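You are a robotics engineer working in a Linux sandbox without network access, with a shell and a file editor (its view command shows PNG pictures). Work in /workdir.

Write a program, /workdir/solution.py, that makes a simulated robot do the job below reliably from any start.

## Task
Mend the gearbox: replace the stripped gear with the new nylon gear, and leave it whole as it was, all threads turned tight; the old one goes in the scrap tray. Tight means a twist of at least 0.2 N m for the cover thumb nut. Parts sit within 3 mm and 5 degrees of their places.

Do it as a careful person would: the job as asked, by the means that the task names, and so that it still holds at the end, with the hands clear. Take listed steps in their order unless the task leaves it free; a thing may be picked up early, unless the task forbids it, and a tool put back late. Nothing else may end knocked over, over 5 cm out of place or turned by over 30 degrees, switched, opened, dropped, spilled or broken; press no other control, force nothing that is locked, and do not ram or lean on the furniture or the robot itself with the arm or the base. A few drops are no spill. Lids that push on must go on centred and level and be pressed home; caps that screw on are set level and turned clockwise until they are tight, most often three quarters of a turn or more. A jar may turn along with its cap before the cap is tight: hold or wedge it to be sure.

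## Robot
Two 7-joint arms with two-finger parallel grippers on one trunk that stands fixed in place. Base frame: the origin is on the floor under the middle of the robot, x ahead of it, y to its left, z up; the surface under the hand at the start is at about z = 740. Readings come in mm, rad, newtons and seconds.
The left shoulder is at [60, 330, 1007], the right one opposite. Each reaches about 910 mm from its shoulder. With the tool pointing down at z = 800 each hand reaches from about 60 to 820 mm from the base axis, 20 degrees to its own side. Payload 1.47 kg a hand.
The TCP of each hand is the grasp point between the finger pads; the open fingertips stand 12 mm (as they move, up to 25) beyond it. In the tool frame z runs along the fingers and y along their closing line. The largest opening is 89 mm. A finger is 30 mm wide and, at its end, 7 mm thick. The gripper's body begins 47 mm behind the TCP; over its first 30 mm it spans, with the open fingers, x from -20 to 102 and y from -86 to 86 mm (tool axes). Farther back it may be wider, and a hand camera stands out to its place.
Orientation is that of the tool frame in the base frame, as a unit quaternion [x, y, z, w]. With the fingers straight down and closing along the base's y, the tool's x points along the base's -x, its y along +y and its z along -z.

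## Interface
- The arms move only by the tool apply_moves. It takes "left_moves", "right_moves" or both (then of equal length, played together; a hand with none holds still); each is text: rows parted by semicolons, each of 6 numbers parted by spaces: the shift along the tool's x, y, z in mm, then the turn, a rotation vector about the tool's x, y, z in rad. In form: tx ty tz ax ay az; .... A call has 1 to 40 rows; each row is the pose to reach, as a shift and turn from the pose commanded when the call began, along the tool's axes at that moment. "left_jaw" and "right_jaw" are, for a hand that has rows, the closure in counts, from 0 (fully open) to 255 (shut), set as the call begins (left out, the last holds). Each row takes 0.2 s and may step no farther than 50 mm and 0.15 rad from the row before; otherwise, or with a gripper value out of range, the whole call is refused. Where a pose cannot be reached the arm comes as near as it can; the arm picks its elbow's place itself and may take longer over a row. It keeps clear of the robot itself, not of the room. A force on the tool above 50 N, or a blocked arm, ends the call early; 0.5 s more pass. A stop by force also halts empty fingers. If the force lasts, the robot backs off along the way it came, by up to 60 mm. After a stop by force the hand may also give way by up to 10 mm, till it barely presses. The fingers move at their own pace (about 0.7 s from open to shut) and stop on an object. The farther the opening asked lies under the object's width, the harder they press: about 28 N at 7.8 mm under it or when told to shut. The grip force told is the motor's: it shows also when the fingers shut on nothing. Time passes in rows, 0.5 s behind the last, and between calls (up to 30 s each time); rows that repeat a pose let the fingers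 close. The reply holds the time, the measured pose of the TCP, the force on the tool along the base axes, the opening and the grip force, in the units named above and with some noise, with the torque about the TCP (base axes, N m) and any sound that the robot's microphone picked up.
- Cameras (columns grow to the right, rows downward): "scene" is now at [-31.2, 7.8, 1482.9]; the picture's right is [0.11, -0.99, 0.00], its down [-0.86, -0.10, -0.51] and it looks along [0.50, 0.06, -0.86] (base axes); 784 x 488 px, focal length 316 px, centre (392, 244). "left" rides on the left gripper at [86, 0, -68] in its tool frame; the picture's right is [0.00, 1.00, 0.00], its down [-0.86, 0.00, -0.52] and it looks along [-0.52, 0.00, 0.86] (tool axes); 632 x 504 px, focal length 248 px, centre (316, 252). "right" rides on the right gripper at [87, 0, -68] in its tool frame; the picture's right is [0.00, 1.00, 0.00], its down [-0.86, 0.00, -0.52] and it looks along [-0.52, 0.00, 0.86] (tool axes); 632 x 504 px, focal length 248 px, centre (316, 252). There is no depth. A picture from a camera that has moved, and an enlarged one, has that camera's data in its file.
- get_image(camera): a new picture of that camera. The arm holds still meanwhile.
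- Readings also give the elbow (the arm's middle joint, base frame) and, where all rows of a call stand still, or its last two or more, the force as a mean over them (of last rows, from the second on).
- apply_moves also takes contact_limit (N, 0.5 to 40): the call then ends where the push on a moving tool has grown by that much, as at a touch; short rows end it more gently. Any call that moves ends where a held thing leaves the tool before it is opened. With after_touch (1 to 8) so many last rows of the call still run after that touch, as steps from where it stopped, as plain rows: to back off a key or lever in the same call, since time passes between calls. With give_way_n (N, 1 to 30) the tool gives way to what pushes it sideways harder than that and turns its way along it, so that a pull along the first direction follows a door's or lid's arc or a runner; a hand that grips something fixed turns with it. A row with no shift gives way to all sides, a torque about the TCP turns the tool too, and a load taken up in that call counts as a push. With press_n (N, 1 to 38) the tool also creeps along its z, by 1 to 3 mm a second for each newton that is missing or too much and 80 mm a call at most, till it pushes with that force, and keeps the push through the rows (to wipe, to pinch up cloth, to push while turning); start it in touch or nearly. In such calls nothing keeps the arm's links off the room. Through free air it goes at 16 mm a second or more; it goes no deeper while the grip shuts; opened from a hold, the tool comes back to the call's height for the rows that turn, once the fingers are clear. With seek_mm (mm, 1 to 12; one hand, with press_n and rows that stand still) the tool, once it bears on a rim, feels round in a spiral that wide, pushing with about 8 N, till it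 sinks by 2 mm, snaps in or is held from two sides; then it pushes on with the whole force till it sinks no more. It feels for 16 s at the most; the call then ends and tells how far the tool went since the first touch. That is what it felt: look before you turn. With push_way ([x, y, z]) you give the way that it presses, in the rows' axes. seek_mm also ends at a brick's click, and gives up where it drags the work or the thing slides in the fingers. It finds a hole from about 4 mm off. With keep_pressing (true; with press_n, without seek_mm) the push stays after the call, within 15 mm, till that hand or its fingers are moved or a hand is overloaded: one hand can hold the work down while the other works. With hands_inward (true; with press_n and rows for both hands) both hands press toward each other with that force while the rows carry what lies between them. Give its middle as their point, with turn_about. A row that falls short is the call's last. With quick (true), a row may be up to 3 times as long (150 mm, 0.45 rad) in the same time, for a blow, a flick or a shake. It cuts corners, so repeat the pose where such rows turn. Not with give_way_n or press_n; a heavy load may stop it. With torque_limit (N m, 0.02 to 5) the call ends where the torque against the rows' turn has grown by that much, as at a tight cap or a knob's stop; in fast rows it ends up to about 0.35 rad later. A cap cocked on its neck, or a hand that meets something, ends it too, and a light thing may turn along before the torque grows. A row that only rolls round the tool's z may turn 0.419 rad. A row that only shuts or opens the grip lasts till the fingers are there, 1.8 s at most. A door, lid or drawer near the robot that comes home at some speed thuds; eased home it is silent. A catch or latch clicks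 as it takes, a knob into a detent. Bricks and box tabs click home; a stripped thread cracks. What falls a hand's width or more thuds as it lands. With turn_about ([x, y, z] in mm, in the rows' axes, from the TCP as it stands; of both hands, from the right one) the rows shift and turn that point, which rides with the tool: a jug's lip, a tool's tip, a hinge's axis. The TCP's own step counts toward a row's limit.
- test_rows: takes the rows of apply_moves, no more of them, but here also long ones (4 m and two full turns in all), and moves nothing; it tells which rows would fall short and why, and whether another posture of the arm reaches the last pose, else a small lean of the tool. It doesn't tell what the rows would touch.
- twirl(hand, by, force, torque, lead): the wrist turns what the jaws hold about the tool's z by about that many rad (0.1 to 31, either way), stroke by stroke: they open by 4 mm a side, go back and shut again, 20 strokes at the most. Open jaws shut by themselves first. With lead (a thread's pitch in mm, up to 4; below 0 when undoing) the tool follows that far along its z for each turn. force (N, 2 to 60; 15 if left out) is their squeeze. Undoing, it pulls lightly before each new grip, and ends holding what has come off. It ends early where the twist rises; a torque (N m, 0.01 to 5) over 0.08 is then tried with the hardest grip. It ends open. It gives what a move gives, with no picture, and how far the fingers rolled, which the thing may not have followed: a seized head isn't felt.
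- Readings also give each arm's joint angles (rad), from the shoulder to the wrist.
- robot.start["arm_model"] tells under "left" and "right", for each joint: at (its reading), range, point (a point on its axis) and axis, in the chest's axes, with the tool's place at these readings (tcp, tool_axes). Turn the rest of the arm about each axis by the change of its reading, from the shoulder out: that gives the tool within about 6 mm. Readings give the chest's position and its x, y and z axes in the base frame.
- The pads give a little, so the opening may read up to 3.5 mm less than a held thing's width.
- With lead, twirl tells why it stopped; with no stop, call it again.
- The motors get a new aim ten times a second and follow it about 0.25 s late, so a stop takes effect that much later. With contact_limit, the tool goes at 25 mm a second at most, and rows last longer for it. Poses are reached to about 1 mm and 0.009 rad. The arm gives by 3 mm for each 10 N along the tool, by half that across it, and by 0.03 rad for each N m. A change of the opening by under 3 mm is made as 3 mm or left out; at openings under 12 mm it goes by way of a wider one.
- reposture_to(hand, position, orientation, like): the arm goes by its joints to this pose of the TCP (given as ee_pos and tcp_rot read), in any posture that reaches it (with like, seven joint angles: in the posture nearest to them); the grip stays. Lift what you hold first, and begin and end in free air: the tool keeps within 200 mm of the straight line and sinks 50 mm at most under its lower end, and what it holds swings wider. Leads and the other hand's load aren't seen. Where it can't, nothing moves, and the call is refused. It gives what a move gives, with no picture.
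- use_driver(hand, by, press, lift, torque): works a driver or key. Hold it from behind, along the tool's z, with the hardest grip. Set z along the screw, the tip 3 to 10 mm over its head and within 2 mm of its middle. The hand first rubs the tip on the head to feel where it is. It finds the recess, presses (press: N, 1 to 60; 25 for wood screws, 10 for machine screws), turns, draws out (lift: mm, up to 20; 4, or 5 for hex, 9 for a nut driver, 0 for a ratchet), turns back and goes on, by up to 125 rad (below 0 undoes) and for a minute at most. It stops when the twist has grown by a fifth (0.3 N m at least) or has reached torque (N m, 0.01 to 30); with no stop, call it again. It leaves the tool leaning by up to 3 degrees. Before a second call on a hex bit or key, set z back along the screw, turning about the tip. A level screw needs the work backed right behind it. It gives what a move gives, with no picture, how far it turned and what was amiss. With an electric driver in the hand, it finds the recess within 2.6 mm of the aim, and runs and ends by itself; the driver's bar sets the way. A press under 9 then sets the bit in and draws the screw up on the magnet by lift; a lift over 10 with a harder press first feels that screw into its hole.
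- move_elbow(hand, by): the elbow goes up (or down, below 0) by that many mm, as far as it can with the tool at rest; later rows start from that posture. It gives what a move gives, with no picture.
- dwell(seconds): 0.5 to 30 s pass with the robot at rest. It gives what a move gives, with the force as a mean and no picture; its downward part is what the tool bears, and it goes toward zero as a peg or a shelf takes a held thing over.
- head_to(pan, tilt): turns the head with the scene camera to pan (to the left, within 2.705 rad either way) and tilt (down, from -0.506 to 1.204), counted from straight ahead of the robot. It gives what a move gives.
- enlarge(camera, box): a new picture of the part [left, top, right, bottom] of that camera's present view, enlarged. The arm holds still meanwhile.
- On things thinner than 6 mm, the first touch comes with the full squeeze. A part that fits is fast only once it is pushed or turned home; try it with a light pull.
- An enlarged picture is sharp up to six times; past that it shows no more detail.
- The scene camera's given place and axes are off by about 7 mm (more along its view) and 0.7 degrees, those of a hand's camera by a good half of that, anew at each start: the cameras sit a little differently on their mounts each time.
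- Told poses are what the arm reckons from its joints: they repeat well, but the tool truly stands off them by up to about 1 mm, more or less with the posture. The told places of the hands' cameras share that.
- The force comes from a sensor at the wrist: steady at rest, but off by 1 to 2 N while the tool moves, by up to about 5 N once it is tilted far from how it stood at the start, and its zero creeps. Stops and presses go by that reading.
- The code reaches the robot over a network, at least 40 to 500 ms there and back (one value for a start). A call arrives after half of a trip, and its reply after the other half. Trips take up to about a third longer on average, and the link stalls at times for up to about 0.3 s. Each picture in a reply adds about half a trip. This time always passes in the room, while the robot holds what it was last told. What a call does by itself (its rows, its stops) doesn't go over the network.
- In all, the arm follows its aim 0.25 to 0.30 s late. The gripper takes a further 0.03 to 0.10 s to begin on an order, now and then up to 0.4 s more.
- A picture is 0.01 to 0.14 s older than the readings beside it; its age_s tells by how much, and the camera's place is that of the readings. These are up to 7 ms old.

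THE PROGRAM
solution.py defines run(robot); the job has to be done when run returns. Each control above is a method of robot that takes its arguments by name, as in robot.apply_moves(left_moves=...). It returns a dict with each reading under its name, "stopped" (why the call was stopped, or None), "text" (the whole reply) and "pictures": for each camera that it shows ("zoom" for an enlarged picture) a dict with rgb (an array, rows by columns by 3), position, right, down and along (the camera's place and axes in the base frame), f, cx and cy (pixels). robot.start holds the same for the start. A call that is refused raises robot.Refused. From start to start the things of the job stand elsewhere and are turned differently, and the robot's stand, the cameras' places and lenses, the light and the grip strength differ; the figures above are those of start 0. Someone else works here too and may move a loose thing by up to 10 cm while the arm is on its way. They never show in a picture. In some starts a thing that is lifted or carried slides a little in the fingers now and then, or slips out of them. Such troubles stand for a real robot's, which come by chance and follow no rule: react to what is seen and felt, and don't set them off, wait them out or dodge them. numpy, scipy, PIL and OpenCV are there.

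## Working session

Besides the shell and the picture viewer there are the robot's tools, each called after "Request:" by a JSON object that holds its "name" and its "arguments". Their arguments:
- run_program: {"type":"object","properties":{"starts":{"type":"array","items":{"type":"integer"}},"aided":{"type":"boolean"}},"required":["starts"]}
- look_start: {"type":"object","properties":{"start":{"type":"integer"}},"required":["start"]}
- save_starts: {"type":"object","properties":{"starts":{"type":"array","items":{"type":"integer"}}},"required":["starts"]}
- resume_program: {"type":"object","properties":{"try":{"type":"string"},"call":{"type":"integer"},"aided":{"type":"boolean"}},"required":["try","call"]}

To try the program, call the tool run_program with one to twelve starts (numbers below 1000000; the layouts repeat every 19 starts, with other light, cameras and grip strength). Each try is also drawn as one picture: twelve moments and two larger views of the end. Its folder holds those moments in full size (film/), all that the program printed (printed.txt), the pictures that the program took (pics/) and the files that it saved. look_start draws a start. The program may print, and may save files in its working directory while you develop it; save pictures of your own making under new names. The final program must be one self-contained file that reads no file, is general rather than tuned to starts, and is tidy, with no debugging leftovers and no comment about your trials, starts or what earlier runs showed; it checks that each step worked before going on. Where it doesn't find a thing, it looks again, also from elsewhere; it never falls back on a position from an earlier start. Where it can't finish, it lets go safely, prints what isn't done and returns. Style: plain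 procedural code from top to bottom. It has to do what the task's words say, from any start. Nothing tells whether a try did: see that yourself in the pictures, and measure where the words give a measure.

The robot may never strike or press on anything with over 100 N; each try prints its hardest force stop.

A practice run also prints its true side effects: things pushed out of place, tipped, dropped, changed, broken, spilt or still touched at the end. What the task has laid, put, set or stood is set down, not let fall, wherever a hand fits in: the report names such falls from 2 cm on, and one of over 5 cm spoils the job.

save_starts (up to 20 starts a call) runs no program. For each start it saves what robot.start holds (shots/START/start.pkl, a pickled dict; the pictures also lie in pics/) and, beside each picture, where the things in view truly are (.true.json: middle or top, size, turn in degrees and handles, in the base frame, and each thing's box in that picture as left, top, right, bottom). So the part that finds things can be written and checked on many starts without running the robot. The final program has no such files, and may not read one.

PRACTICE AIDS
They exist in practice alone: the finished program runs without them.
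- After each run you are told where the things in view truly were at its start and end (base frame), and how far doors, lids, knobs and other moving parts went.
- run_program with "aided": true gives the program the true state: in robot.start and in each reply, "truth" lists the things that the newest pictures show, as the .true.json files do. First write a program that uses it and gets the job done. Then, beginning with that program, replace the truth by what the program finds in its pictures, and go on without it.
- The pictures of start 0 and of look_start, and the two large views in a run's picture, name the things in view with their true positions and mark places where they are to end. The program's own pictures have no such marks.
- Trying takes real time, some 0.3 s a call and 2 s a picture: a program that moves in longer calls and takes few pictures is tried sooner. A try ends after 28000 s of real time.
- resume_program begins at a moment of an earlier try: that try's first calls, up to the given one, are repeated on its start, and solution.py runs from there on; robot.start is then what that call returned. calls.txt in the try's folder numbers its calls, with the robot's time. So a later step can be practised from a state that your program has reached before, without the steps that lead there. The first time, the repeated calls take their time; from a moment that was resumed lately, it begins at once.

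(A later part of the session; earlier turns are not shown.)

```bash
cd /workdir && sed -n 420,900p dev/main.py; cat dev/wrap.py
```

```text
             if least < blob["area"] / shape["area"] < 2.2]
    return sorted(found, key=lambda blob: apart(blob["place"], near))


def colour_share(view, colour, pose, radii, z):
    """How much of a level ring round a pose has this colour."""
    ring = np.vstack([outline([(0, 0, radius)], z)[:, :3] for radius in radii])
    mask = colour_mask(view, colour).astype(np.float32)
    return sample(mask, project(view, placed(pose, ring))[None]).mean()


def match_outline(view, shape, z, near, span, yaws):
    """The level pose within span of a point at which a shape's outline fits the picture best."""
    edges = shape["edges"][np.abs(shape["edges"][:, 2] - shape["face"]) < 1]
    cell = 1.5
    margin = int(np.linalg.norm(edges[:, :2], axis=1).max() / cell) + 2
    half = margin + int(span / cell)
    x, y = np.mgrid[-half:half + 1, -half:half + 1] * cell
    level = z + shape["face"]
    pixels = project(view, np.dstack([x + near[0], y + near[1], np.full(x.shape, level)]))
    blur = max(0.5, 0.6 * cell / abs(pixel_size(view, at_height(near, level))))
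    image = sample(cv2.GaussianBlur(view["rgb"].astype(np.float32), (0, 0), min(blur, 6)), pixels)
    slope = np.gradient(image, axis=0) + 1j * np.gradient(image, axis=1)
    slope *= in_picture(view, pixels)[..., None]
    signed = edges[:, 5].any()
    field, full = (slope.sum(-1), 12.0) if signed else ((slope ** 2).sum(-1), 25.0)
    field = field / (np.abs(field) + full)
    field = np.dstack([field.real, field.imag]).astype(np.float32)
    best = (-np.inf, None)
    for yaw in yaws:
        points = (edges[:, 0] + 1j * edges[:, 1]) * np.exp(1j * yaw) / cell
        normals = (edges[:, 3] + 1j * edges[:, 4]) * np.exp(1j * yaw)
        normals = normals * edges[:, 5] if signed else normals ** 2
        pattern = np.zeros((2 * margin + 1, 2 * margin + 1, 2), np.float32)
        cells = np.round([points.real, points.imag]).astype(int) + margin
        np.add.at(pattern, tuple(cells), np.c_[normals.real, normals.imag])
        scores = cv2.matchTemplate(field, pattern, cv2.TM_CCORR) / len(edges)
        if scores.max() > best[0]:
            shift = (np.array(np.unravel_index(scores.argmax(), scores.shape)) - (half - margin)) * cell
            best = (scores.max(), (at_height(near[:2] + shift, z), yawed(yaw)))
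    return best[1], best[0]


def find_edges(view, edges, pose, span):
    """Seek each model edge across its line in the picture: points, pixels, normals, mm per pixel."""
    points = placed(pose, edges[:, :3])
    pixels = project(view, points)
    outward = project(view, points + 0.2 * edges[:, 3:5] @ pose[1][:, :2].T) - pixels
    along = project(view, points + 0.2 * np.c_[-edges[:, 4], edges[:, 3]] @ pose[1][:, :2].T) - pixels
    along /= np.linalg.norm(along, axis=1, keepdims=True) + 1e-9
    normal = np.c_[along[:, 1], -along[:, 0]]
    normal *= np.sign((normal * outward).sum(1))[:, None]
    size = pixel_size(view, points)
    steps = np.arange(-span - 0.6, span + 0.61, 0.1)
    line = pixels[:, None] + normal[:, None] * (steps / size[:, None])[..., None]
    image = view["rgb"].astype(np.float32)
    profile = sum(sample(image, line + (along * side / size[:, None])[:, None]) for side in (-0.5, 0, 0.5)) / 3
    slope = ndimage.gaussian_filter1d(profile, 2.0, axis=1, order=1) * 10
    strength = np.where(edges[:, 5:] == 0, np.linalg.norm(slope, axis=2), edges[:, 5:] * slope.sum(2) / 1.73)
    peaks = (strength >= np.roll(strength, 1, 1)) & (strength >= np.roll(strength, -1, 1)) & (np.abs(steps) <= span)
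    best = (np.sqrt(np.maximum(strength, 0)) * peaks * np.exp(-0.5 * (steps / span) ** 2)).argmax(1)
    rows = np.arange(len(edges))
    good = peaks[rows, best] & (strength[rows, best] > 12) & in_picture(view, pixels)
    return edges[good, :3], line[rows, best][good], normal[good], size[good]


def fit(shape, views, pose, spread, frame=np.eye(3), spans=(2.5, 1.5, 0.8)):
    """Fit a shape's edges and coloured silhouette to pictures; give the pose and the share that agrees.

    spread tells how far the pose may be off: shifts along the frame's axes and turns about them.
    """
    spread = np.array(spread, float)
    pivot = np.array([0, 0, shape.get("grip", 0.0)])
    angle = np.linspace(0, 2 * np.pi, 48, endpoint=False)
    ways = np.c_[np.cos(angle), np.sin(angle)]
    silhouettes = []
    for view in views if "body" in shape else []:
        found = part_blobs(view, shape, placed(pose, shape["body"].mean(0)), least=0.25)
        if not found:
            return pose, 0.0
        silhouettes.append((view, (found[0]["hull"] @ ways.T).max(0)))

    def pose_at(values):
        change = np.zeros(6)
        change[spread > 0] = values * spread[spread > 0]
        axes = turn(frame @ change[3:]) @ pose[1]
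        return placed(pose, pivot) + frame @ change[:3] - axes @ pivot, axes

    def misses(values, seen):
        trial = pose_at(values)
        parts = [((project(view, placed(trial, shape["body"])) @ ways.T).max(0) - extent)
                 * pixel_size(view, trial[0]) for view, extent in silhouettes]
        parts += [((project(view, placed(trial, points)) - pixels) * normal).sum(1) * size
                  for view, (points, pixels, normal, size) in seen]
        return np.concatenate(parts)

    values = np.zeros((spread > 0).sum())
    rounds = [(0, 2.0), (0, 0.5)] * bool(silhouettes) + [(span, span / 4) for span in spans]
    for span, scale in rounds:
        seen = [(view, find_edges(view, shape["edges"], pose_at(values), span)) for view in views if span]
        values = least_squares(lambda v: np.r_[misses(v, seen), 0.3 * v], values,
                               loss="cauchy", f_scale=scale, max_nfev=30).x
    total = len(views) * len(shape["edges"]) + len(silhouettes) * len(ways)
    return pose_at(values), (np.abs(misses(values, seen)) < 0.4).sum() / total


# ---------------------------------------------------------------- finding the gearbox and the tray

def overviews():
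    """Ever more pictures of the bench: from the head, then from each hand in several places."""
    for hand in SIDE:
        park(hand)
    yield wide_view("scene")
    middle = job["board"][0] if "board" in job else np.array([490.0, 0.0, 0.0])
    for x, y, z in ((-40, 0, 980), (-40, -200, 930), (-40, 200, 930), (40, -130, 900), (40, 130, 900),
                    (-130, 0, 900)):
        target = middle + [x, y, 0]
        hand = hand_for(target)
        look_from(hand, target, easy_heading(hand, target), z=z if "board" in job else HIGH_Z, jaw=0)
        yield wide_view(hand)


def nut_pairs(view):
    """Where two red patches lie as the thumb nuts do: the likeliest first, as (middle, heading)."""
    level = STUD_Z - 4
    places = [blob["place"] for blob in part_blobs(view, NUT, at_height(view["eye"], level), least=0.3)]
    pairs = [(a, b) for a in places for b in places
             if a[1] < b[1] and abs(apart(a, b) - 2 * STUD_Y) < 12 and 250 < a[0] < 750 and abs(a[1]) < 400]
    pairs.sort(key=lambda pair: abs(apart(*pair) - 2 * STUD_Y) + 0.05 * pair[0][0])
    return [(at_height((a + b) / 2, CASE_Z), np.arctan2(a[0] - b[0], b[1] - a[1])) for a, b in pairs]


def stud_tip(view, near):
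    """The pixel of the bright stud tip inside the nut next to a point, or None."""
    found = [blob for blob in part_blobs(view, NUT, near) if blob["whole"] and apart(blob["place"], near) < 22]
    if not found:
        return None
    inside = np.zeros(view["rgb"].shape[:2], np.uint8)
    cv2.fillConvexPoly(inside, found[0]["hull"].astype(np.int32), 1)
    size = pixel_size(view, near)
    inside = ndimage.distance_transform_edt(inside) * size > 3
    green = cv2.GaussianBlur(view["rgb"][..., 1].astype(np.float32), (0, 0), 0.6)
    patches, count = ndimage.label(inside & ~colour_mask(view, "red"))
    if not count:
        return None
    hole = patches == 1 + np.argmax(ndimage.sum(green, patches, range(1, count + 1)))
    hole = ndimage.binary_dilation(hole, iterations=2)
    dark, bright = np.percentile(green[hole], (10, 90))
    weight = np.clip(2 * (green - dark) / (bright - dark + 1) - 0.5, 0, 1) * hole
    if not 4 < weight.sum() * size ** 2 < 30:
        return None
    return np.array(ndimage.center_of_mass(weight))[::-1] + 0.5


def calibrate(hand):
    """Find the error of a hand camera's mount by sighting the two stud tips from several sides."""
    studs = np.array([(0, -STUD_Y, STUD_Z - CASE_Z), (0, STUD_Y, STUD_Z - CASE_Z)])
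    centre, yaw = job["case"][0], heading(job["case"][1])
    sights = []
    for swing, beyond, z in ((0, 0, 885), (np.pi, 0, 880), (np.pi, 60, 920), (np.pi / 2, 0, 920), (0, 65, 880)):
        look_from(hand, centre, SIDE[hand] * swing, beyond, z, jaw=40)
        picture = close_picture(hand, at_height(centre, STUD_Z), 88)
        for stud in studs:
            pixel = stud_tip(view_of(picture, job["mount"][hand]), placed(job["case"], stud))
            if pixel is not None:
                sights.append((picture, stud, pixel))
    if len(sights) < 7:
        raise Setback("the stud tips were not seen well enough")

    def misses(values):
        case = (centre + np.r_[values[6:8], 0], yawed(yaw + values[8]))
        views = [view_of(picture, values[:6]) for picture, _, _ in sights]
        return np.concatenate([(project(view, placed(case, stud)) - pixel) * pixel_size(view, case[0])
                               for view, (_, stud, pixel) in zip(views, sights)])

    values = np.zeros(9)
    for scale in (5.0, 0.3):
        values = least_squares(lambda v: np.r_[misses(v), v[:3] / 40, v[3:6] / 0.05], values, loss="cauchy",
                               f_scale=scale, x_scale=[1, 1, 1, .01, .01, .01, 1, 1, .01]).x
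    if np.percentile(np.abs(misses(values)), 85) > 0.7:
        raise Setback("the views of the %s camera disagree" % hand)
    job["mount"][hand] = values[:6]
    job["case"] = (centre + np.r_[values[6:8], 0], yawed(yaw + values[8]))


def over_case():
    return job["case"][0] + [76, 0, 0]


def locate_case(hand):
    """Measure the case's pose from straight above; give the picture that it was measured in."""
    for attempt in range(4):
        centre, axes = job["case"]
        look_from(hand, over_case(), z=880, jaw=None if job["held"] else 60)
        view = close_view(hand, placed(job["case"], (22, 0, 0)), 90)
        yaws = heading(axes) + np.radians(np.arange(-12, 13, 3))
        pose, _ = match_outline(view, CASE, CASE_Z, centre, 20, yaws)
        pose, share = fit(CASE, [view], pose, (5, 5, 0, 0, 0, 0.1))
        if share > (0.35 if job["held"] else 0.5):
            job["case"] = pose
            return view
        look_from(hand, centre, z=930 + 30 * attempt)
        job["case"], _ = match_outline(wide_view(hand), CASE, CASE_Z, centre, 130, np.radians(np.arange(0, 360, 4)))
    raise Stuck("the gearbox is not to be found")


def find_gearbox():
    def views():
        yield view_of(job["robot"].start["pictures"]["scene"])
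        yield from overviews()

    for view in views():
        for centre, yaw in nut_pairs(view)[:2]:
            try:
                hand = hand_for(centre)
                look_from(hand, centre, z=HIGH_Z, jaw=40)
                above = close_view(hand, centre, 170)
                for centre, yaw in nut_pairs(above)[:1]:
                    job["case"], score = match_outline(above, CASE, CASE_Z, centre, 15, (yaw, yaw + np.pi))
                    if score < 0.25:
                        raise Setback("that is not the gearbox")
                    job["board"] = (at_height(centre, BOARD_Z), np.eye(3))
                    for hand in sorted(SIDE, key=lambda other: other != hand):
                        calibrate(use_hand(hand))
                    return
            except Setback as trouble:
                print("Looking again:", trouble)
    raise Stuck("the gearbox is not to be found")


def tray_in(view):
    """The pose of the red scrap tray in a picture, or None."""
    for blob in blobs(view, "red", TRAY_Z):
        centre, size, degrees = cv2.minAreaRect(cast(view, blob["hull"], TRAY_Z)[:, :2].astype(np.float32))
        if blob["whole"] and 90 < min(size) and max(size) < 150 and apart(centre, job["board"][0]) < 400:
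            return at_height(centre, BOARD_Z), yawed(np.radians(degrees))
    return None


def find_tray():
    for view in overviews():
        job["tray"] = tray_in(view)
        if job["tray"]:
            return view
    raise Stuck("the scrap tray is not to be found")


# ---------------------------------------------------------------- finding loose parts

def candidates(name, view):
    """Rough poses of what may be this part in a picture, the nearest to where it last lay first."""
    shape = PARTS[name]
    near = job["lies"].get(name, job["board"])[0]
    if name == "cover":
        old = heading(job["lies"][name][1])
        pose, score = match_outline(view, shape, BOARD_Z, near, 220, old + np.radians(np.arange(-90, 90, 4)))
        return [pose] if score > 0.25 else []
    others = [job["lies"].get(other, seat_of(other))[0] for other in NUTS if other != name and name in NUTS]
    places = [blob["place"] for blob in part_blobs(view, shape, at_height(near, BOARD_Z + 12))]
    return [(at_height(place, BOARD_Z), np.eye(3)) for place in places
            if np.all(np.abs(place - job["board"][0])[:2] < (230, 430)) and place[0] < job["board"][0][0] + 150
            and all(apart(place, other) > 20 for other in others)]


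def measure(hand, name, guess):
    """The exact pose of a loose part near a guess, from two sides, or None if it is not there."""
    shape = PARTS[name]
    centre = placed(guess, (0, 0, shape["height"] / 2))
    views, rays = [], []
    for swing in (1.2, 0.0):
        yaw = easy_heading(hand, centre) + SIDE[hand] * swing
        look_from(hand, centre, yaw, beyond=15, jaw=jaw_for(66))
        view = close_view(hand, centre, shape["radius"] + 25)
        views.append(view)
        if name != "cover":
            found = [blob for blob in part_blobs(view, shape, centre) if blob["whole"]]
            if not found:
                return None
            centre = found[0]["place"]
            rays.append((centre - view["eye"]) / np.linalg.norm(centre - view["eye"]))
    if name == "cover":
        yaws = heading(guess[1]) + np.radians(np.arange(-20, 21, 2.5))
        starts = [match_outline(views[1], shape, guess[0][2], guess[0], 25, yaws)[0]]
        spread = (5, 5, 3, 0.1, 0.1, 0.1)
    else:
        across = [np.eye(3) - np.outer(ray, ray) for ray in rays]
        centre = np.linalg.solve(sum(across), sum(a @ view["eye"] for a, view in zip(across, views)))
        turns = [np.eye(3), DOWN] + [leaning(yawed(a)[:, 0]) for a in np.arange(6) * np.pi / 3]
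        starts = [(centre - axes @ shape["body"].mean(0), axes) for axes in turns]
        spread = (10, 10, 10, 1, 1, 0)
    best = (None, 0.45)
    for start in starts:
        pose, share = fit(shape, views, start, spread, start[1])
        if share > best[1] and TABLE_Z - 5 < placed(pose, (0, 0, 7))[2] < CLEAR_Z + 10:
            best = (pose, share)
        if best[1] > 0.75:
            break
    return best[0]


def find_part(name, *errands):
    """Find a loose part, searching ever wider; give the hand that suits it and the errands' places."""
    def guesses():
        if name in job["lies"]:
            yield job["lies"][name]
            yield from candidates(name, wide_view(job["hand"]))[:2]
        for view in overviews():
            yield from candidates(name, view)[:2]

    for guess in guesses():
        hand = hand_for(guess[0], *errands)
        if stretch(hand, guess[0]) < REACH:
            pose = measure(hand, name, guess)
            if pose:
                job["lies"][name] = pose
                return hand
    raise Stuck("the %s is not to be found" % name)


def on_seat(name):
    """Whether a part, as last measured, is on its shaft or studs."""
    pose = job["lies"].get(name)
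    return pose is None or (apart(pose[0], seat_of(name)[0]) < 4 and abs(pose[0][2] - seat_of(name)[0][2]) < 13)


# ---------------------------------------------------------------- taking and setting down

def room_around(points, name):
    """The least distance from these points to the case, the tray or any loose part but this one."""
    tray = [(x * (TRAY_HALF - 8), y * (TRAY_HALF - 8), 8) for x in (-1, 1) for y in (-1, 1)]
    things = [(CASE_OUTLINE, job["case"]), (tray, job["tray"])]
    things += [(footprint(other), pose) for other, pose in job["lies"].items() if other != name]
    return min(outside(circles, pose, points).min() for circles, pose in things)


def finger_points(position, yaw, name):
    """Where the open fingers and their knuckles stand, seen from above."""
    half = PARTS[name]["opening"] / 2
    points = [(x, side * (half + y), 0) for x in (-15, 0, 15) for y in (0, 15, 30) for side in (-1, 1)]
    return placed((position, yawed(yaw)), points)


def grip_axes(hand, name, pose):
    """Tool axes along a part's axis, turned so that the fingers have room and the wrist is at ease."""
    if name == "cover":
        return pose[1] @ DOWN
    easy = easy_heading(hand, pose[0])
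    yaws = easy + SIDE[hand] * np.arange(0, 3.1, 0.2)
    yaw = max(yaws, key=lambda a: min(room_around(finger_points(pose[0], a, name), name), 8) - abs(a - easy))
    return leaning(pose[1][:, 2]) @ yawed(yaw) @ DOWN


def grasp(hand, name, pose, axes):
    """Close the fingers on a part at this pose."""
    shape = PARTS[name]
    position = placed(pose, (0, 0, shape["grip"] + TIP))
    back = shape["height"] - shape["grip"] + 8
    travel(hand, position - back * axes[:, 2], axes, jaw_for(shape["opening"]))
    if move(hand, position, axes, 4.0, feel=5) and np.linalg.norm(tool_pose(hand)[0] - position) > 2.5:
        raise Setback("the fingers met something beside the %s" % name)
    set_jaw(hand, SHUT)
    if abs(opening(hand) - shape["width"]) > 3:
        raise Setback("the fingers did not close on the %s" % name)
    part_axes = axes.T @ pose[1] if name == "cover" else DOWN
    job["hold"] = (np.array([0, 0, shape["grip"] + TIP]), part_axes)


def lift(hand, name):
    """Lift the gripped part straight up, gently at first."""
    job["lies"][name] = (at_height(tool_pose(hand)[0], BOARD_Z), job["lies"].get(name, job["case"])[1])
    job["held"], job["held width"] = name, opening(hand)
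    position, axes = job["aim"][hand]
    top = min(position[2] + 32, clear_height(hand))
    if top > position[2] and move(hand, at_height(position, top), axes, 3.0, feel=12):
        release(hand)
        raise Setback("the %s is caught" % name)
    rise(hand, step=12.0)


def release(hand):
    name, job["held"] = job["held"], None
    set_jaw(hand, jaw_for(opening(hand) + 13))
    if name:
        position, axes = tool_pose(hand)
        job["lies"][name] = (position + axes @ job["hold"][0], axes @ job["hold"][1])
    rise(hand)


def see_hold(hand):
    """Measure how the held part sits between the fingers, where it may have slid or swung."""
    name = job["held"]
    shape = PARTS[name]
    position, axes = tool_pose(hand)
    foot, part_axes = position + axes @ job["hold"][0], axes @ job["hold"][1]
    view = close_view(hand, foot + UP * shape["height"] / 2, shape["radius"] + 14)
    spread = (3, 0.5, 2, 0, 0.08, 0.1 * (name == "cover"))
    best = (None, 0.4)
    for x, z, swing in [(0, 0, 0)] + [(x, z, s) for s in (0, -0.12, 0.12) for z in (0, 4) for x in (0, -4, 4)][1:]:
        start = (foot + axes @ (x, 0, z), turn(axes[:, 1] * swing) @ part_axes)
        pose, share = fit(shape, [view], start, spread, axes)
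        if share > best[1]:
            best = (pose, share)
        if best[1] > 0.55:
            break
    if not best[0]:
        raise Setback("the %s does not sit well in the fingers" % name)
    job["hold"] = ((best[0][0] - position) @ axes, axes.T @ best[0][1])


def tool_for(foot, yaw):
    """The tool pose that stands the held part upright with this heading and its underside there."""
    axes = yawed(yaw) @ job["hold"][1].T
    return foot - axes @ job["hold"][0], axes


def foot_height(hand):
    return placed(tool_pose(hand), job["hold"][0])[2]


def set_down(hand, foot, yaw):
    """Lower the held part till it bears, then let go."""
    travel(hand, *tool_for(foot + UP * 14, yaw))
    for _ in range(3):
        if not move(hand, *tool_for(at_height(foot, TABLE_Z - 4), yaw), 2.0, feel=3):
            break
        if foot_height(hand) < foot[2] + 4:
            break
    release(hand)


def spot_is_bare(hand, name, foot, yaw):
    """Look whether nothing lies on the board where the held part is to go."""
    look_from(hand, foot, yaw, beyond=20 + min(PARTS[name]["radius"], 35), z=clear_height(hand))
    view = close_view(hand, foot, PARTS[name]["radius"] + 25)
    x, y = np.mgrid[-80:81:2, -80:81:2]
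    points = np.c_[x.ravel(), y.ravel(), np.zeros(x.size)]
    points = points[outside(footprint(name), (np.zeros(3), np.eye(3)), points) < 8]
    image = cv2.GaussianBlur(view["rgb"].astype(np.float32), (0, 0), 2) + 5
    colours = sample(image, project(view, placed((foot, yawed(yaw)), points))[None])[0]
    brightness = colours.mean(1)
    hue = colours / brightness[:, None]
    odd = (np.abs(hue - np.median(hue, axis=0)).max(1) > 0.1) | (brightness < 0.5 * np.median(brightness))
    return odd.mean() < 0.02


def free_spots(hand, name):
    """Places on the board with room for a part and the fingers, the handiest first."""
    start = job["aim"][hand][0]
    edge = outline(footprint(name), 0, spacing=15.0)[:, :3]
    spots = []
    for x in np.arange(-90, 61, 15):
        for y in np.arange(-270, 271, 15):
            foot = placed(job["board"], (x, y, 0))
            yaw = easy_heading(hand, foot)
            rim = placed((foot, yawed(yaw)), edge)
            if 330 < stretch(hand, foot) < 620 and np.all(np.abs(rim - job["board"][0]) < (112, 288, 1)):
                room = room_around(np.vstack([rim, finger_points(foot, yaw, name)]), name)
                if room > 4:
                    spots.append((apart(foot, start) - 5 * min(room, 28), foot, yaw))
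    return [spot[1:] for spot in sorted(spots, key=lambda spot: spot[0])]


def lay_aside(hand):
    """Set the held part down on a free place of the board."""
    name = job["held"]
    taken = []
    for foot, yaw in free_spots(hand, name):
        if len(taken) < 6 and all(apart(foot, other) > 50 for other in taken):
            if spot_is_bare(hand, name, foot, yaw):
                set_down(hand, foot, yaw)
                return
            taken.append(foot)
    raise Stuck("there is no room on the board for the %s" % name)


def twirl(hand, by, **options):
    reply = job["robot"].twirl(hand=hand, by=by, lead=np.sign(by) * PITCH, force=25, **options)
    return take_reading(hand, reply)


def unscrew(hand, name):


# ---- development wrapper
import builtins, pickle, time as _time
_run = run
def _log(*a):
    with open("log.txt", "a") as f: builtins.print(*a, file=f)
def print(*a):
    _log("PRINT", *a); builtins.print(*a)
def _f(x):
    if isinstance(x, tuple) and len(x) == 2 and getattr(x[1], "shape", None) == (3, 3):
        return "(%s yaw %.1f tilt %.1f)" % (np.round(x[0], 1), np.degrees(heading(x[1])), np.degrees(tilt(x[1])))
    if isinstance(x, tuple): return "(" + ", ".join(_f(y) for y in x) + ")"
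    if isinstance(x, dict): return "{}"
    if isinstance(x, list): return "[%d]" % len(x)
    if isinstance(x, (float, np.floating)): return "%.2f" % x
    if isinstance(x, np.ndarray): return str(np.round(x, 1)) if x.size < 8 else "arr"
    return str(x)
def _trace(name, pre=False):
    fn = globals()[name]
    def g(*a, **k):
        if pre: _log("==", name, *[x for x in a if isinstance(x, str)])
        r = fn(*a, **k)
        if not pre: _log("   ", name, *[x for x in a if isinstance(x, str)], "->", _f(r))
        if name == "see_hold": _log("    HOLD", np.round(job["hold"][0], 2), np.round(np.degrees(turn_vector(job["hold"][1] @ DOWN)), 1))
        if name == "calibrate": _log("    MOUNT", np.round(job["mount"][a[0]], 4).tolist(), _f(job["case"]))
        return r
    globals()[name] = g
for _n in ("fit", "match_outline", "measure", "tray_in", "spot_is_bare", "see_hold", "calibrate"): _trace(_n)
for _n in ("take_off", "scrap_old_gear", "fit_part", "screw_on", "recover", "find_part", "locate_case", "put_on", "check_seated", "lay_aside", "grasp"): _trace(_n, True)
class _Robot:
    def __init__(self, r):
        self._r = r; self.start = r.start; self.Refused = r.Refused; self.n = 0; self.last = {}
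    def __getattr__(self, name):
        def call(**k):
            state = {a: b for a, b in job.items() if a not in ("robot", "lens", "reading")}
            r = getattr(self._r, name)(**k); self.n += 1
            hand = k.get("hand") or ("left" if "left_moves" in k else "right")
            if "left_ee_pos" in r:
                extra = [l for l in r["text"].split("\n") if not l.startswith(("left", "right", "chest", "head", "time", "stopped"))]
                _log("#%d" % self.n, name[:5], hand[0], "t%.0f" % r["time"], r[hand + "_ee_pos"], "h%.0f" % np.degrees(heading(Rotation.from_quat(r[hand + "_tcp_rot"]).as_matrix())),
                     "F", r[hand + "_ft_force"], "w", r[hand + "_width"], "g", r[hand + "_grasp_force"], "el", [int(x) for x in r[hand + "_elbow"][:2]],
                     {a: b for a, b in k.items() if "moves" not in a and a != "hand"} or "", (r["stopped"] or "").split(";")[0][-90:], extra or "")
            else:
                _log("#%d" % self.n, name, k.get("camera"))
                pic = dict(list(r["pictures"].values())[0])
                pic["jpg"] = cv2.imencode(".png", pic.pop("rgb"))[1]
                pickle.dump({"pic": pic, "state": state, "reading": {a: b for a, b in job["reading"].items() if a != "pictures"}, "camera": k.get("camera"), "truth": r.get("truth")}, open("p%04d.pkl" % self.n, "wb"))
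                for t in r.get("truth") or []:
                    key = (t["name"], tuple(t.get("centre", ())), t["yaw"], t.get("tilt"))
                    if key not in self.last and "centre" in t and any(w in t["name"] for w in ("gear ", " gear", "nut", "tray")):
                        self.last[key] = 1; _log("      TRUE", t["name"], t["centre"], "yaw", t["yaw"], "tilt", t["tilt"], t["foot_top_z"])
            return r
        return call
def run(robot):
    _run(_Robot(robot))
```

```bash
cd /workdir && sed -n 900,1100p dev/main.py
```

```text
def unscrew(hand, name):
    for _ in range(5):
        reply = twirl(hand, -31)
        if reply[hand + "_grasp_force"] > 5 and abs(opening(hand) - NUT["width"]) < 3:
            return
    raise Setback("the %s does not come off" % name)


def take(name, *errands):
    """Pick a part up from wherever it is, with a hand that also reaches the errands' places."""
    hand = None
    if name in job["lies"] or name == "new gear":
        hand = find_part(name, *errands)
    if on_seat(name):
        hand = hand_for(seat_of(name)[0], over_case(), *errands)
        locate_case(hand)
        pose = seat_of(name)
        grasp(hand, name, pose, pose[1] @ DOWN)
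        if name in NUTS:
            unscrew(hand, name)
    else:
        pose = job["lies"][name]
        if tilt(pose[1]) > 0.6:
            raise Stuck("the %s has toppled" % name)
        grasp(hand, name, pose, grip_axes(hand, name, pose))
    lift(hand, name)
    return hand


def recover():
    """After a setback: lay down what is held, and get the open hand clear."""
    hand = job["hand"]
    if job["held"]:
        rise(hand)
        lay_aside(hand)
    elif job["aim"][hand][0][2] < clear_height(hand) - 2:
        if job["reading"][hand + "_grasp_force"] > 5:
            set_jaw(hand, jaw_for(opening(hand) + 13))
        rise(hand)


def persist(step, *arguments):
    """Do a step, again and again after setbacks."""
    for attempt in range(TRIES):
        try:
            if attempt:
                recover()
            return step(*arguments)
        except Setback as trouble:
            print("Trying again:", trouble)
    raise Stuck("it went wrong %d times" % TRIES)


# ---------------------------------------------------------------- the steps of the job

def take_off(name):
    """Take a nut or the cover off the gearbox and lay it on the board."""
    if name in job["lies"]:
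        find_part(name)
        pose = job["lies"][name]
        if pose[0][2] < BOARD_Z + 3 and tilt(pose[1]) < 0.1:
            return
    lay_aside(take(name))


def scrap_old_gear():
    name = "stripped gear"
    hand = take(name, job["tray"][0])
    for z in (LOOK_Z + 15, 980):
        look_from(hand, job["tray"][0], easy_heading(hand, job["tray"][0]), beyond=25, z=z)
        tray = tray_in(wide_view(hand))
        if tray:
            break
    else:
        lay_aside(hand)
        find_tray()
        raise Setback("the scrap tray has been moved")
    job["tray"] = tray
    set_down(hand, tray[0] + UP * 4, easy_heading(hand, tray[0]))
    look_from(hand, tray[0], easy_heading(hand, tray[0]), beyond=25, z=LOOK_Z + 15)
    view = wide_view(hand)
    found = part_blobs(view, PARTS[name], tray[0] + UP * 16)
    tray = tray_in(view)
    if not (found and tray and apart(found[0]["place"], tray[0]) < TRAY_HALF - 15):
        raise Setback("the stripped gear is not in the tray")


def fetch(name):
    """Measure the case and pick a part up with one and the same hand, so that its errors cancel."""
    hand = hand_for(job["lies"].get(name, job["case"])[0], over_case())
    locate_case(hand)
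    if take(name, over_case()) != hand:
        locate_case(job["hand"])
    return job["hand"]


def put_on(hand, name, above_seat=0.0):
    """Lower the held part over its shaft or studs till it bears that far above its seat."""
    foot, axes = seat_of(name)
    foot = foot + UP * above_seat
    yaw = heading(axes) if name == "cover" else easy_heading(hand, foot)
    travel(hand, *tool_for(at_height(foot, CLEAR_Z), yaw))
    see_hold(hand)
    move(hand, *tool_for(at_height(foot, STUD_Z + 4), yaw), 4.0)
    if not move(hand, *tool_for(foot - UP * 4, yaw), 1.5, feel=4):
        raise Setback("the %s met nothing at its seat" % name)
    press(hand, 7)
    if foot_height(hand) > foot[2] + 2:
        press(hand, 8, seek_mm=4)
    if abs(foot_height(hand) - foot[2] + 0.5) > 2.5:
        raise Setback("the %s does not go home" % name)


def check_seated(hand, name):
    """Look whether a part sits level in its place on the case."""
    view = locate_case(hand)
    seat = seat_of(name)
    pose, share = fit(PARTS[name], [view], seat, (2, 2, 2, 0.03, 0.03, 0.03 * (name == "cover")))
    if share < 0.4 or np.linalg.norm(pose[0] - seat[0]) > 2.5 or tilt(pose[1]) > 0.07:
        raise Setback("the %s is not in its place" % name)
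    del job["lies"][name]


def fit_part(name):
    """Put the new gear or the cover in its place."""
    hand = fetch(name)
    put_on(hand, name)
    release(hand)
    check_seated(hand, name)


def screw_on(name):
    hand = fetch(name)
    put_on(hand, name, THREAD_RISE)
    job["held"], job["lies"][name] = None, seat_of(name)
    for _ in range(5):
        reply = twirl(hand, 31, torque=TIGHTEN)
        if reply["stopped"]:
            break
    rise(hand)
    locate_case(hand)
    seat = seat_of(name)
    grasp(hand, name, (seat[0] + UP, seat[1]), seat[1] @ DOWN)
    reply = twirl(hand, 4, torque=TIGHTEN)
    rise(hand)
    check_seated(hand, name)


def begin(robot):
    start = robot.start
    job.clear()
    job.update(robot=robot, aim={}, doubt={}, lens={}, lies={}, held=None, hand="right",
               mount={camera: np.zeros(6) for camera in ("scene", *SIDE)})
    for hand in SIDE:
        take_reading(hand, start)
        position, axes = tool_pose(hand)
        picture = start["pictures"][hand]
        job["lens"][hand] = dict(picture, position=(picture["position"] - position) @ axes,
                                 **{key: picture[key] @ axes for key in ("right", "down", "along")})


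def survey():
    find_gearbox()
    view = find_tray()
    for pose in candidates("new gear", view)[:1]:
        job["lies"]["new gear"] = pose


def run(robot):
    begin(robot)
    steps = [("find the gearbox", survey),
             *[("take the %s off" % name, take_off, name) for name in (*NUTS, "cover")],
             ("put the stripped gear in the scrap tray", scrap_old_gear),
             ("put the new gear in", fit_part, "new gear"),
             ("put the cover on", fit_part, "cover"),
             *[("screw the %s tight" % name, screw_on, name) for name in NUTS]]
    try:
        while steps:
            persist(*steps[0][1:])
            steps.pop(0)
        print("The gearbox is mended.")
    except (Stuck, robot.Refused) as trouble:
        print("Stopped, as %s. Not done: %s." % (trouble, "; ".join(step[0] for step in steps)))
    try:
        recover()
        for hand in SIDE:
            park(hand)
    except (Setback, Stuck, robot.Refused) as trouble:
        print("The hands could not be cleared:", trouble)
```

View /workdir/start0/pics/000_scene.png

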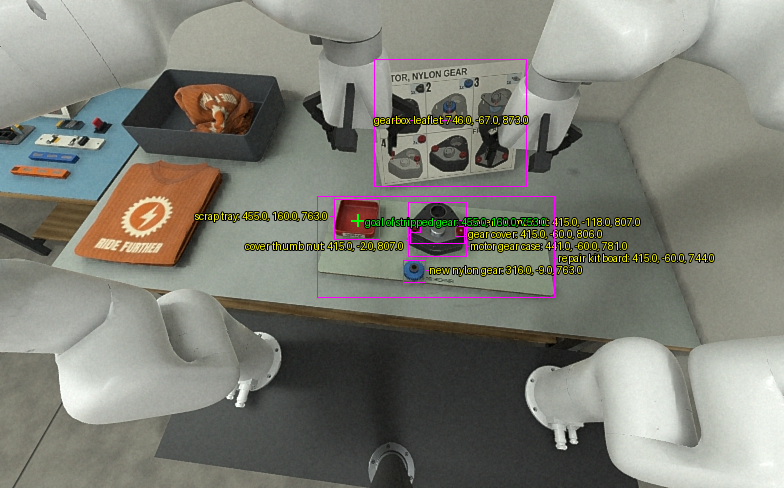

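```bash
cd /workdir && cat dev/main.py dev/wrap.py > solution.py && python -c "import ast;ast.parse(open('solution.py').read())"
```

```text
(no output)
```

Request:
{"name": "run_program", "arguments": {"starts": [0,2,4], "aided": true}}

```text
start 0: the program ran to its end; ended at 720 s after 213 calls; force stops 0; side effects: none; picture: runs/013_start0/film.png
truly, at the start (base frame, mm): new nylon gear middle [316.0, -9.0, 763.0], turned -52.0 degrees; gear cover middle [415.0, -60.0, 806.0], turned -90.0 degrees; cover thumb nut middle [415.0, -2.0, 807.0], turned -90.0 degrees; cover thumb nut middle [415.0, -118.0, 807.0], turned -90.0 degrees; mend scrap top [455.0, 160.0, 753.0], turned -90.0 degrees; motor gear case middle [441.0, -60.0, 781.0], turned -90.0 degrees; repair kit board middle [415.0, -60.0, 744.0], turned -90.0 degrees; scrap tray middle [455.0, 160.0, 763.0], turned -90.0 degrees; gearbox leaflet middle [746.0, -67.0, 873.0], turned -74.0 degrees
truly, at the end (base frame, mm): new nylon gear middle [416.0, -64.0, 791.0], turned -55.0 degrees; gear cover middle [481.0, -208.0, 760.0], turned -91.0 degrees; cover thumb nut middle [347.0, 106.0, 756.0], turned -90.0 degrees; cover thumb nut middle [333.0, -134.0, 756.0], turned -92.0 degrees; stripped gear middle [455.0, 159.0, 767.0], turned -90.0 degrees; mend scrap top [455.0, 160.0, 753.0], turned -90.0 degrees; scrap tray middle [455.0, 160.0, 763.0], turned -90.0 degrees; motor gear case middle [441.0, -64.0, 781.0], turned -88.0 degrees; repair kit board middle [415.0, -60.0, 744.0], turned -90.0 degrees
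Trying again: the new gear is not in its place
Trying again: the new gear is not in its place
Stopped, as the new gear is not to be found. Not done: put the new gear in; put the cover on; screw the right nut tight; screw the left nut tight.

start 2: the program ran to its end; ended at 509 s after 133 calls; force stops 0; side effects: mend cover is still touched; picture: runs/013_start2/film.png
truly, at the start (base frame, mm): new nylon gear middle [483.0, -126.0, 763.0], turned -68.0 degrees; gear cover middle [465.0, 90.0, 806.0], turned -90.0 degrees; cover thumb nut middle [465.0, 148.0, 807.0], turned -90.0 degrees; cover thumb nut middle [465.0, 32.0, 807.0], turned -90.0 degrees; mend scrap top [505.0, 310.0, 753.0], turned -90.0 degrees; motor gear case middle [491.0, 90.0, 781.0], turned -90.0 degrees; repair kit board middle [465.0, 90.0, 744.0], turned -90.0 degrees; scrap tray middle [505.0, 310.0, 763.0], turned -90.0 degrees; gearbox leaflet middle [773.0, 113.0, 873.0], turned -77.0 degrees
truly, at the end (base frame, mm): new nylon gear middle [483.0, -126.0, 763.0], turned -68.0 degrees; gear cover middle [451.0, -105.0, 837.0], turned -90.0 degrees; cover thumb nut middle [382.0, 166.0, 756.0], turned 89.0 degrees; cover thumb nut middle [383.0, 17.0, 756.0], turned 90.0 degrees; stripped gear middle [464.0, 89.0, 791.0], turned -90.0 degrees; mend scrap top [505.0, 310.0, 753.0], turned -90.0 degrees; motor gear case middle [490.0, 90.0, 781.0], turned -90.0 degrees; repair kit board middle [465.0, 90.0, 744.0], turned -90.0 degrees; gearbox leaflet middle [773.0, 113.0, 873.0], turned -77.0 degrees; scrap tray middle [505.0, 310.0, 763.0], turned -90.0 degrees
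Trying again: the left arm cannot reach [397. -89. 859.]
Trying again: the left arm cannot reach [ 397. -104.  859.]
Trying again: the left arm cannot reach [ 452. -119.  859.]
Trying again: the left arm cannot reach [ 452. -119.  859.]
Trying again: the left arm cannot reach [ 452. -119.  859.]
Trying again: the left arm cannot reach [ 452. -119.  859.]
Stopped, as it went wrong 6 times. Not done: take the cover off; put the stripped gear in the scrap tray; put the new gear in; put the cover on; screw the right nut tight; screw the left nut tight.
The hands could not be cleared: the left arm cannot reach [ 452. -119.  859.]

start 4: the program ran to its end; ended at 640 s after 152 calls; force stops 0; side effects: none; picture: runs/013_start4/film.png
truly, at the start (base frame, mm): new nylon gear middle [567.0, -59.0, 763.0], turned 132.0 degrees; gear cover middle [515.0, 90.0, 806.0], turned -90.0 degrees; cover thumb nut middle [515.0, 148.0, 807.0], turned -90.0 degrees; cover thumb nut middle [515.0, 32.0, 807.0], turned -90.0 degrees; mend scrap top [555.0, 310.0, 753.0], turned -90.0 degrees; motor gear case middle [541.0, 90.0, 781.0], turned -90.0 degrees; repair kit board middle [515.0, 90.0, 744.0], turned -90.0 degrees; scrap tray middle [555.0, 310.0, 763.0], turned -90.0 degrees; gearbox leaflet middle [845.0, 92.0, 873.0], turned -82.0 degrees
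truly, at the end (base frame, mm): new nylon gear middle [567.0, -59.0, 763.0], turned 132.0 degrees; gear cover middle [477.0, -80.0, 760.0], turned -90.0 degrees; cover thumb nut middle [433.0, 175.0, 756.0], turned 89.0 degrees; cover thumb nut middle [433.0, 10.0, 756.0], turned 89.0 degrees; stripped gear middle [554.0, 309.0, 767.0], turned -75.0 degrees; mend scrap top [555.0, 310.0, 753.0], turned -90.0 degrees; scrap tray middle [555.0, 310.0, 763.0], turned -90.0 degrees; motor gear case middle [541.0, 90.0, 781.0], turned -90.0 degrees; repair kit board middle [515.0, 90.0, 744.0], turned -90.0 degrees
Stopped, as the new gear is not to be found. Not done: put the new gear in; put the cover on; screw the right nut tight; screw the left nut tight.
```

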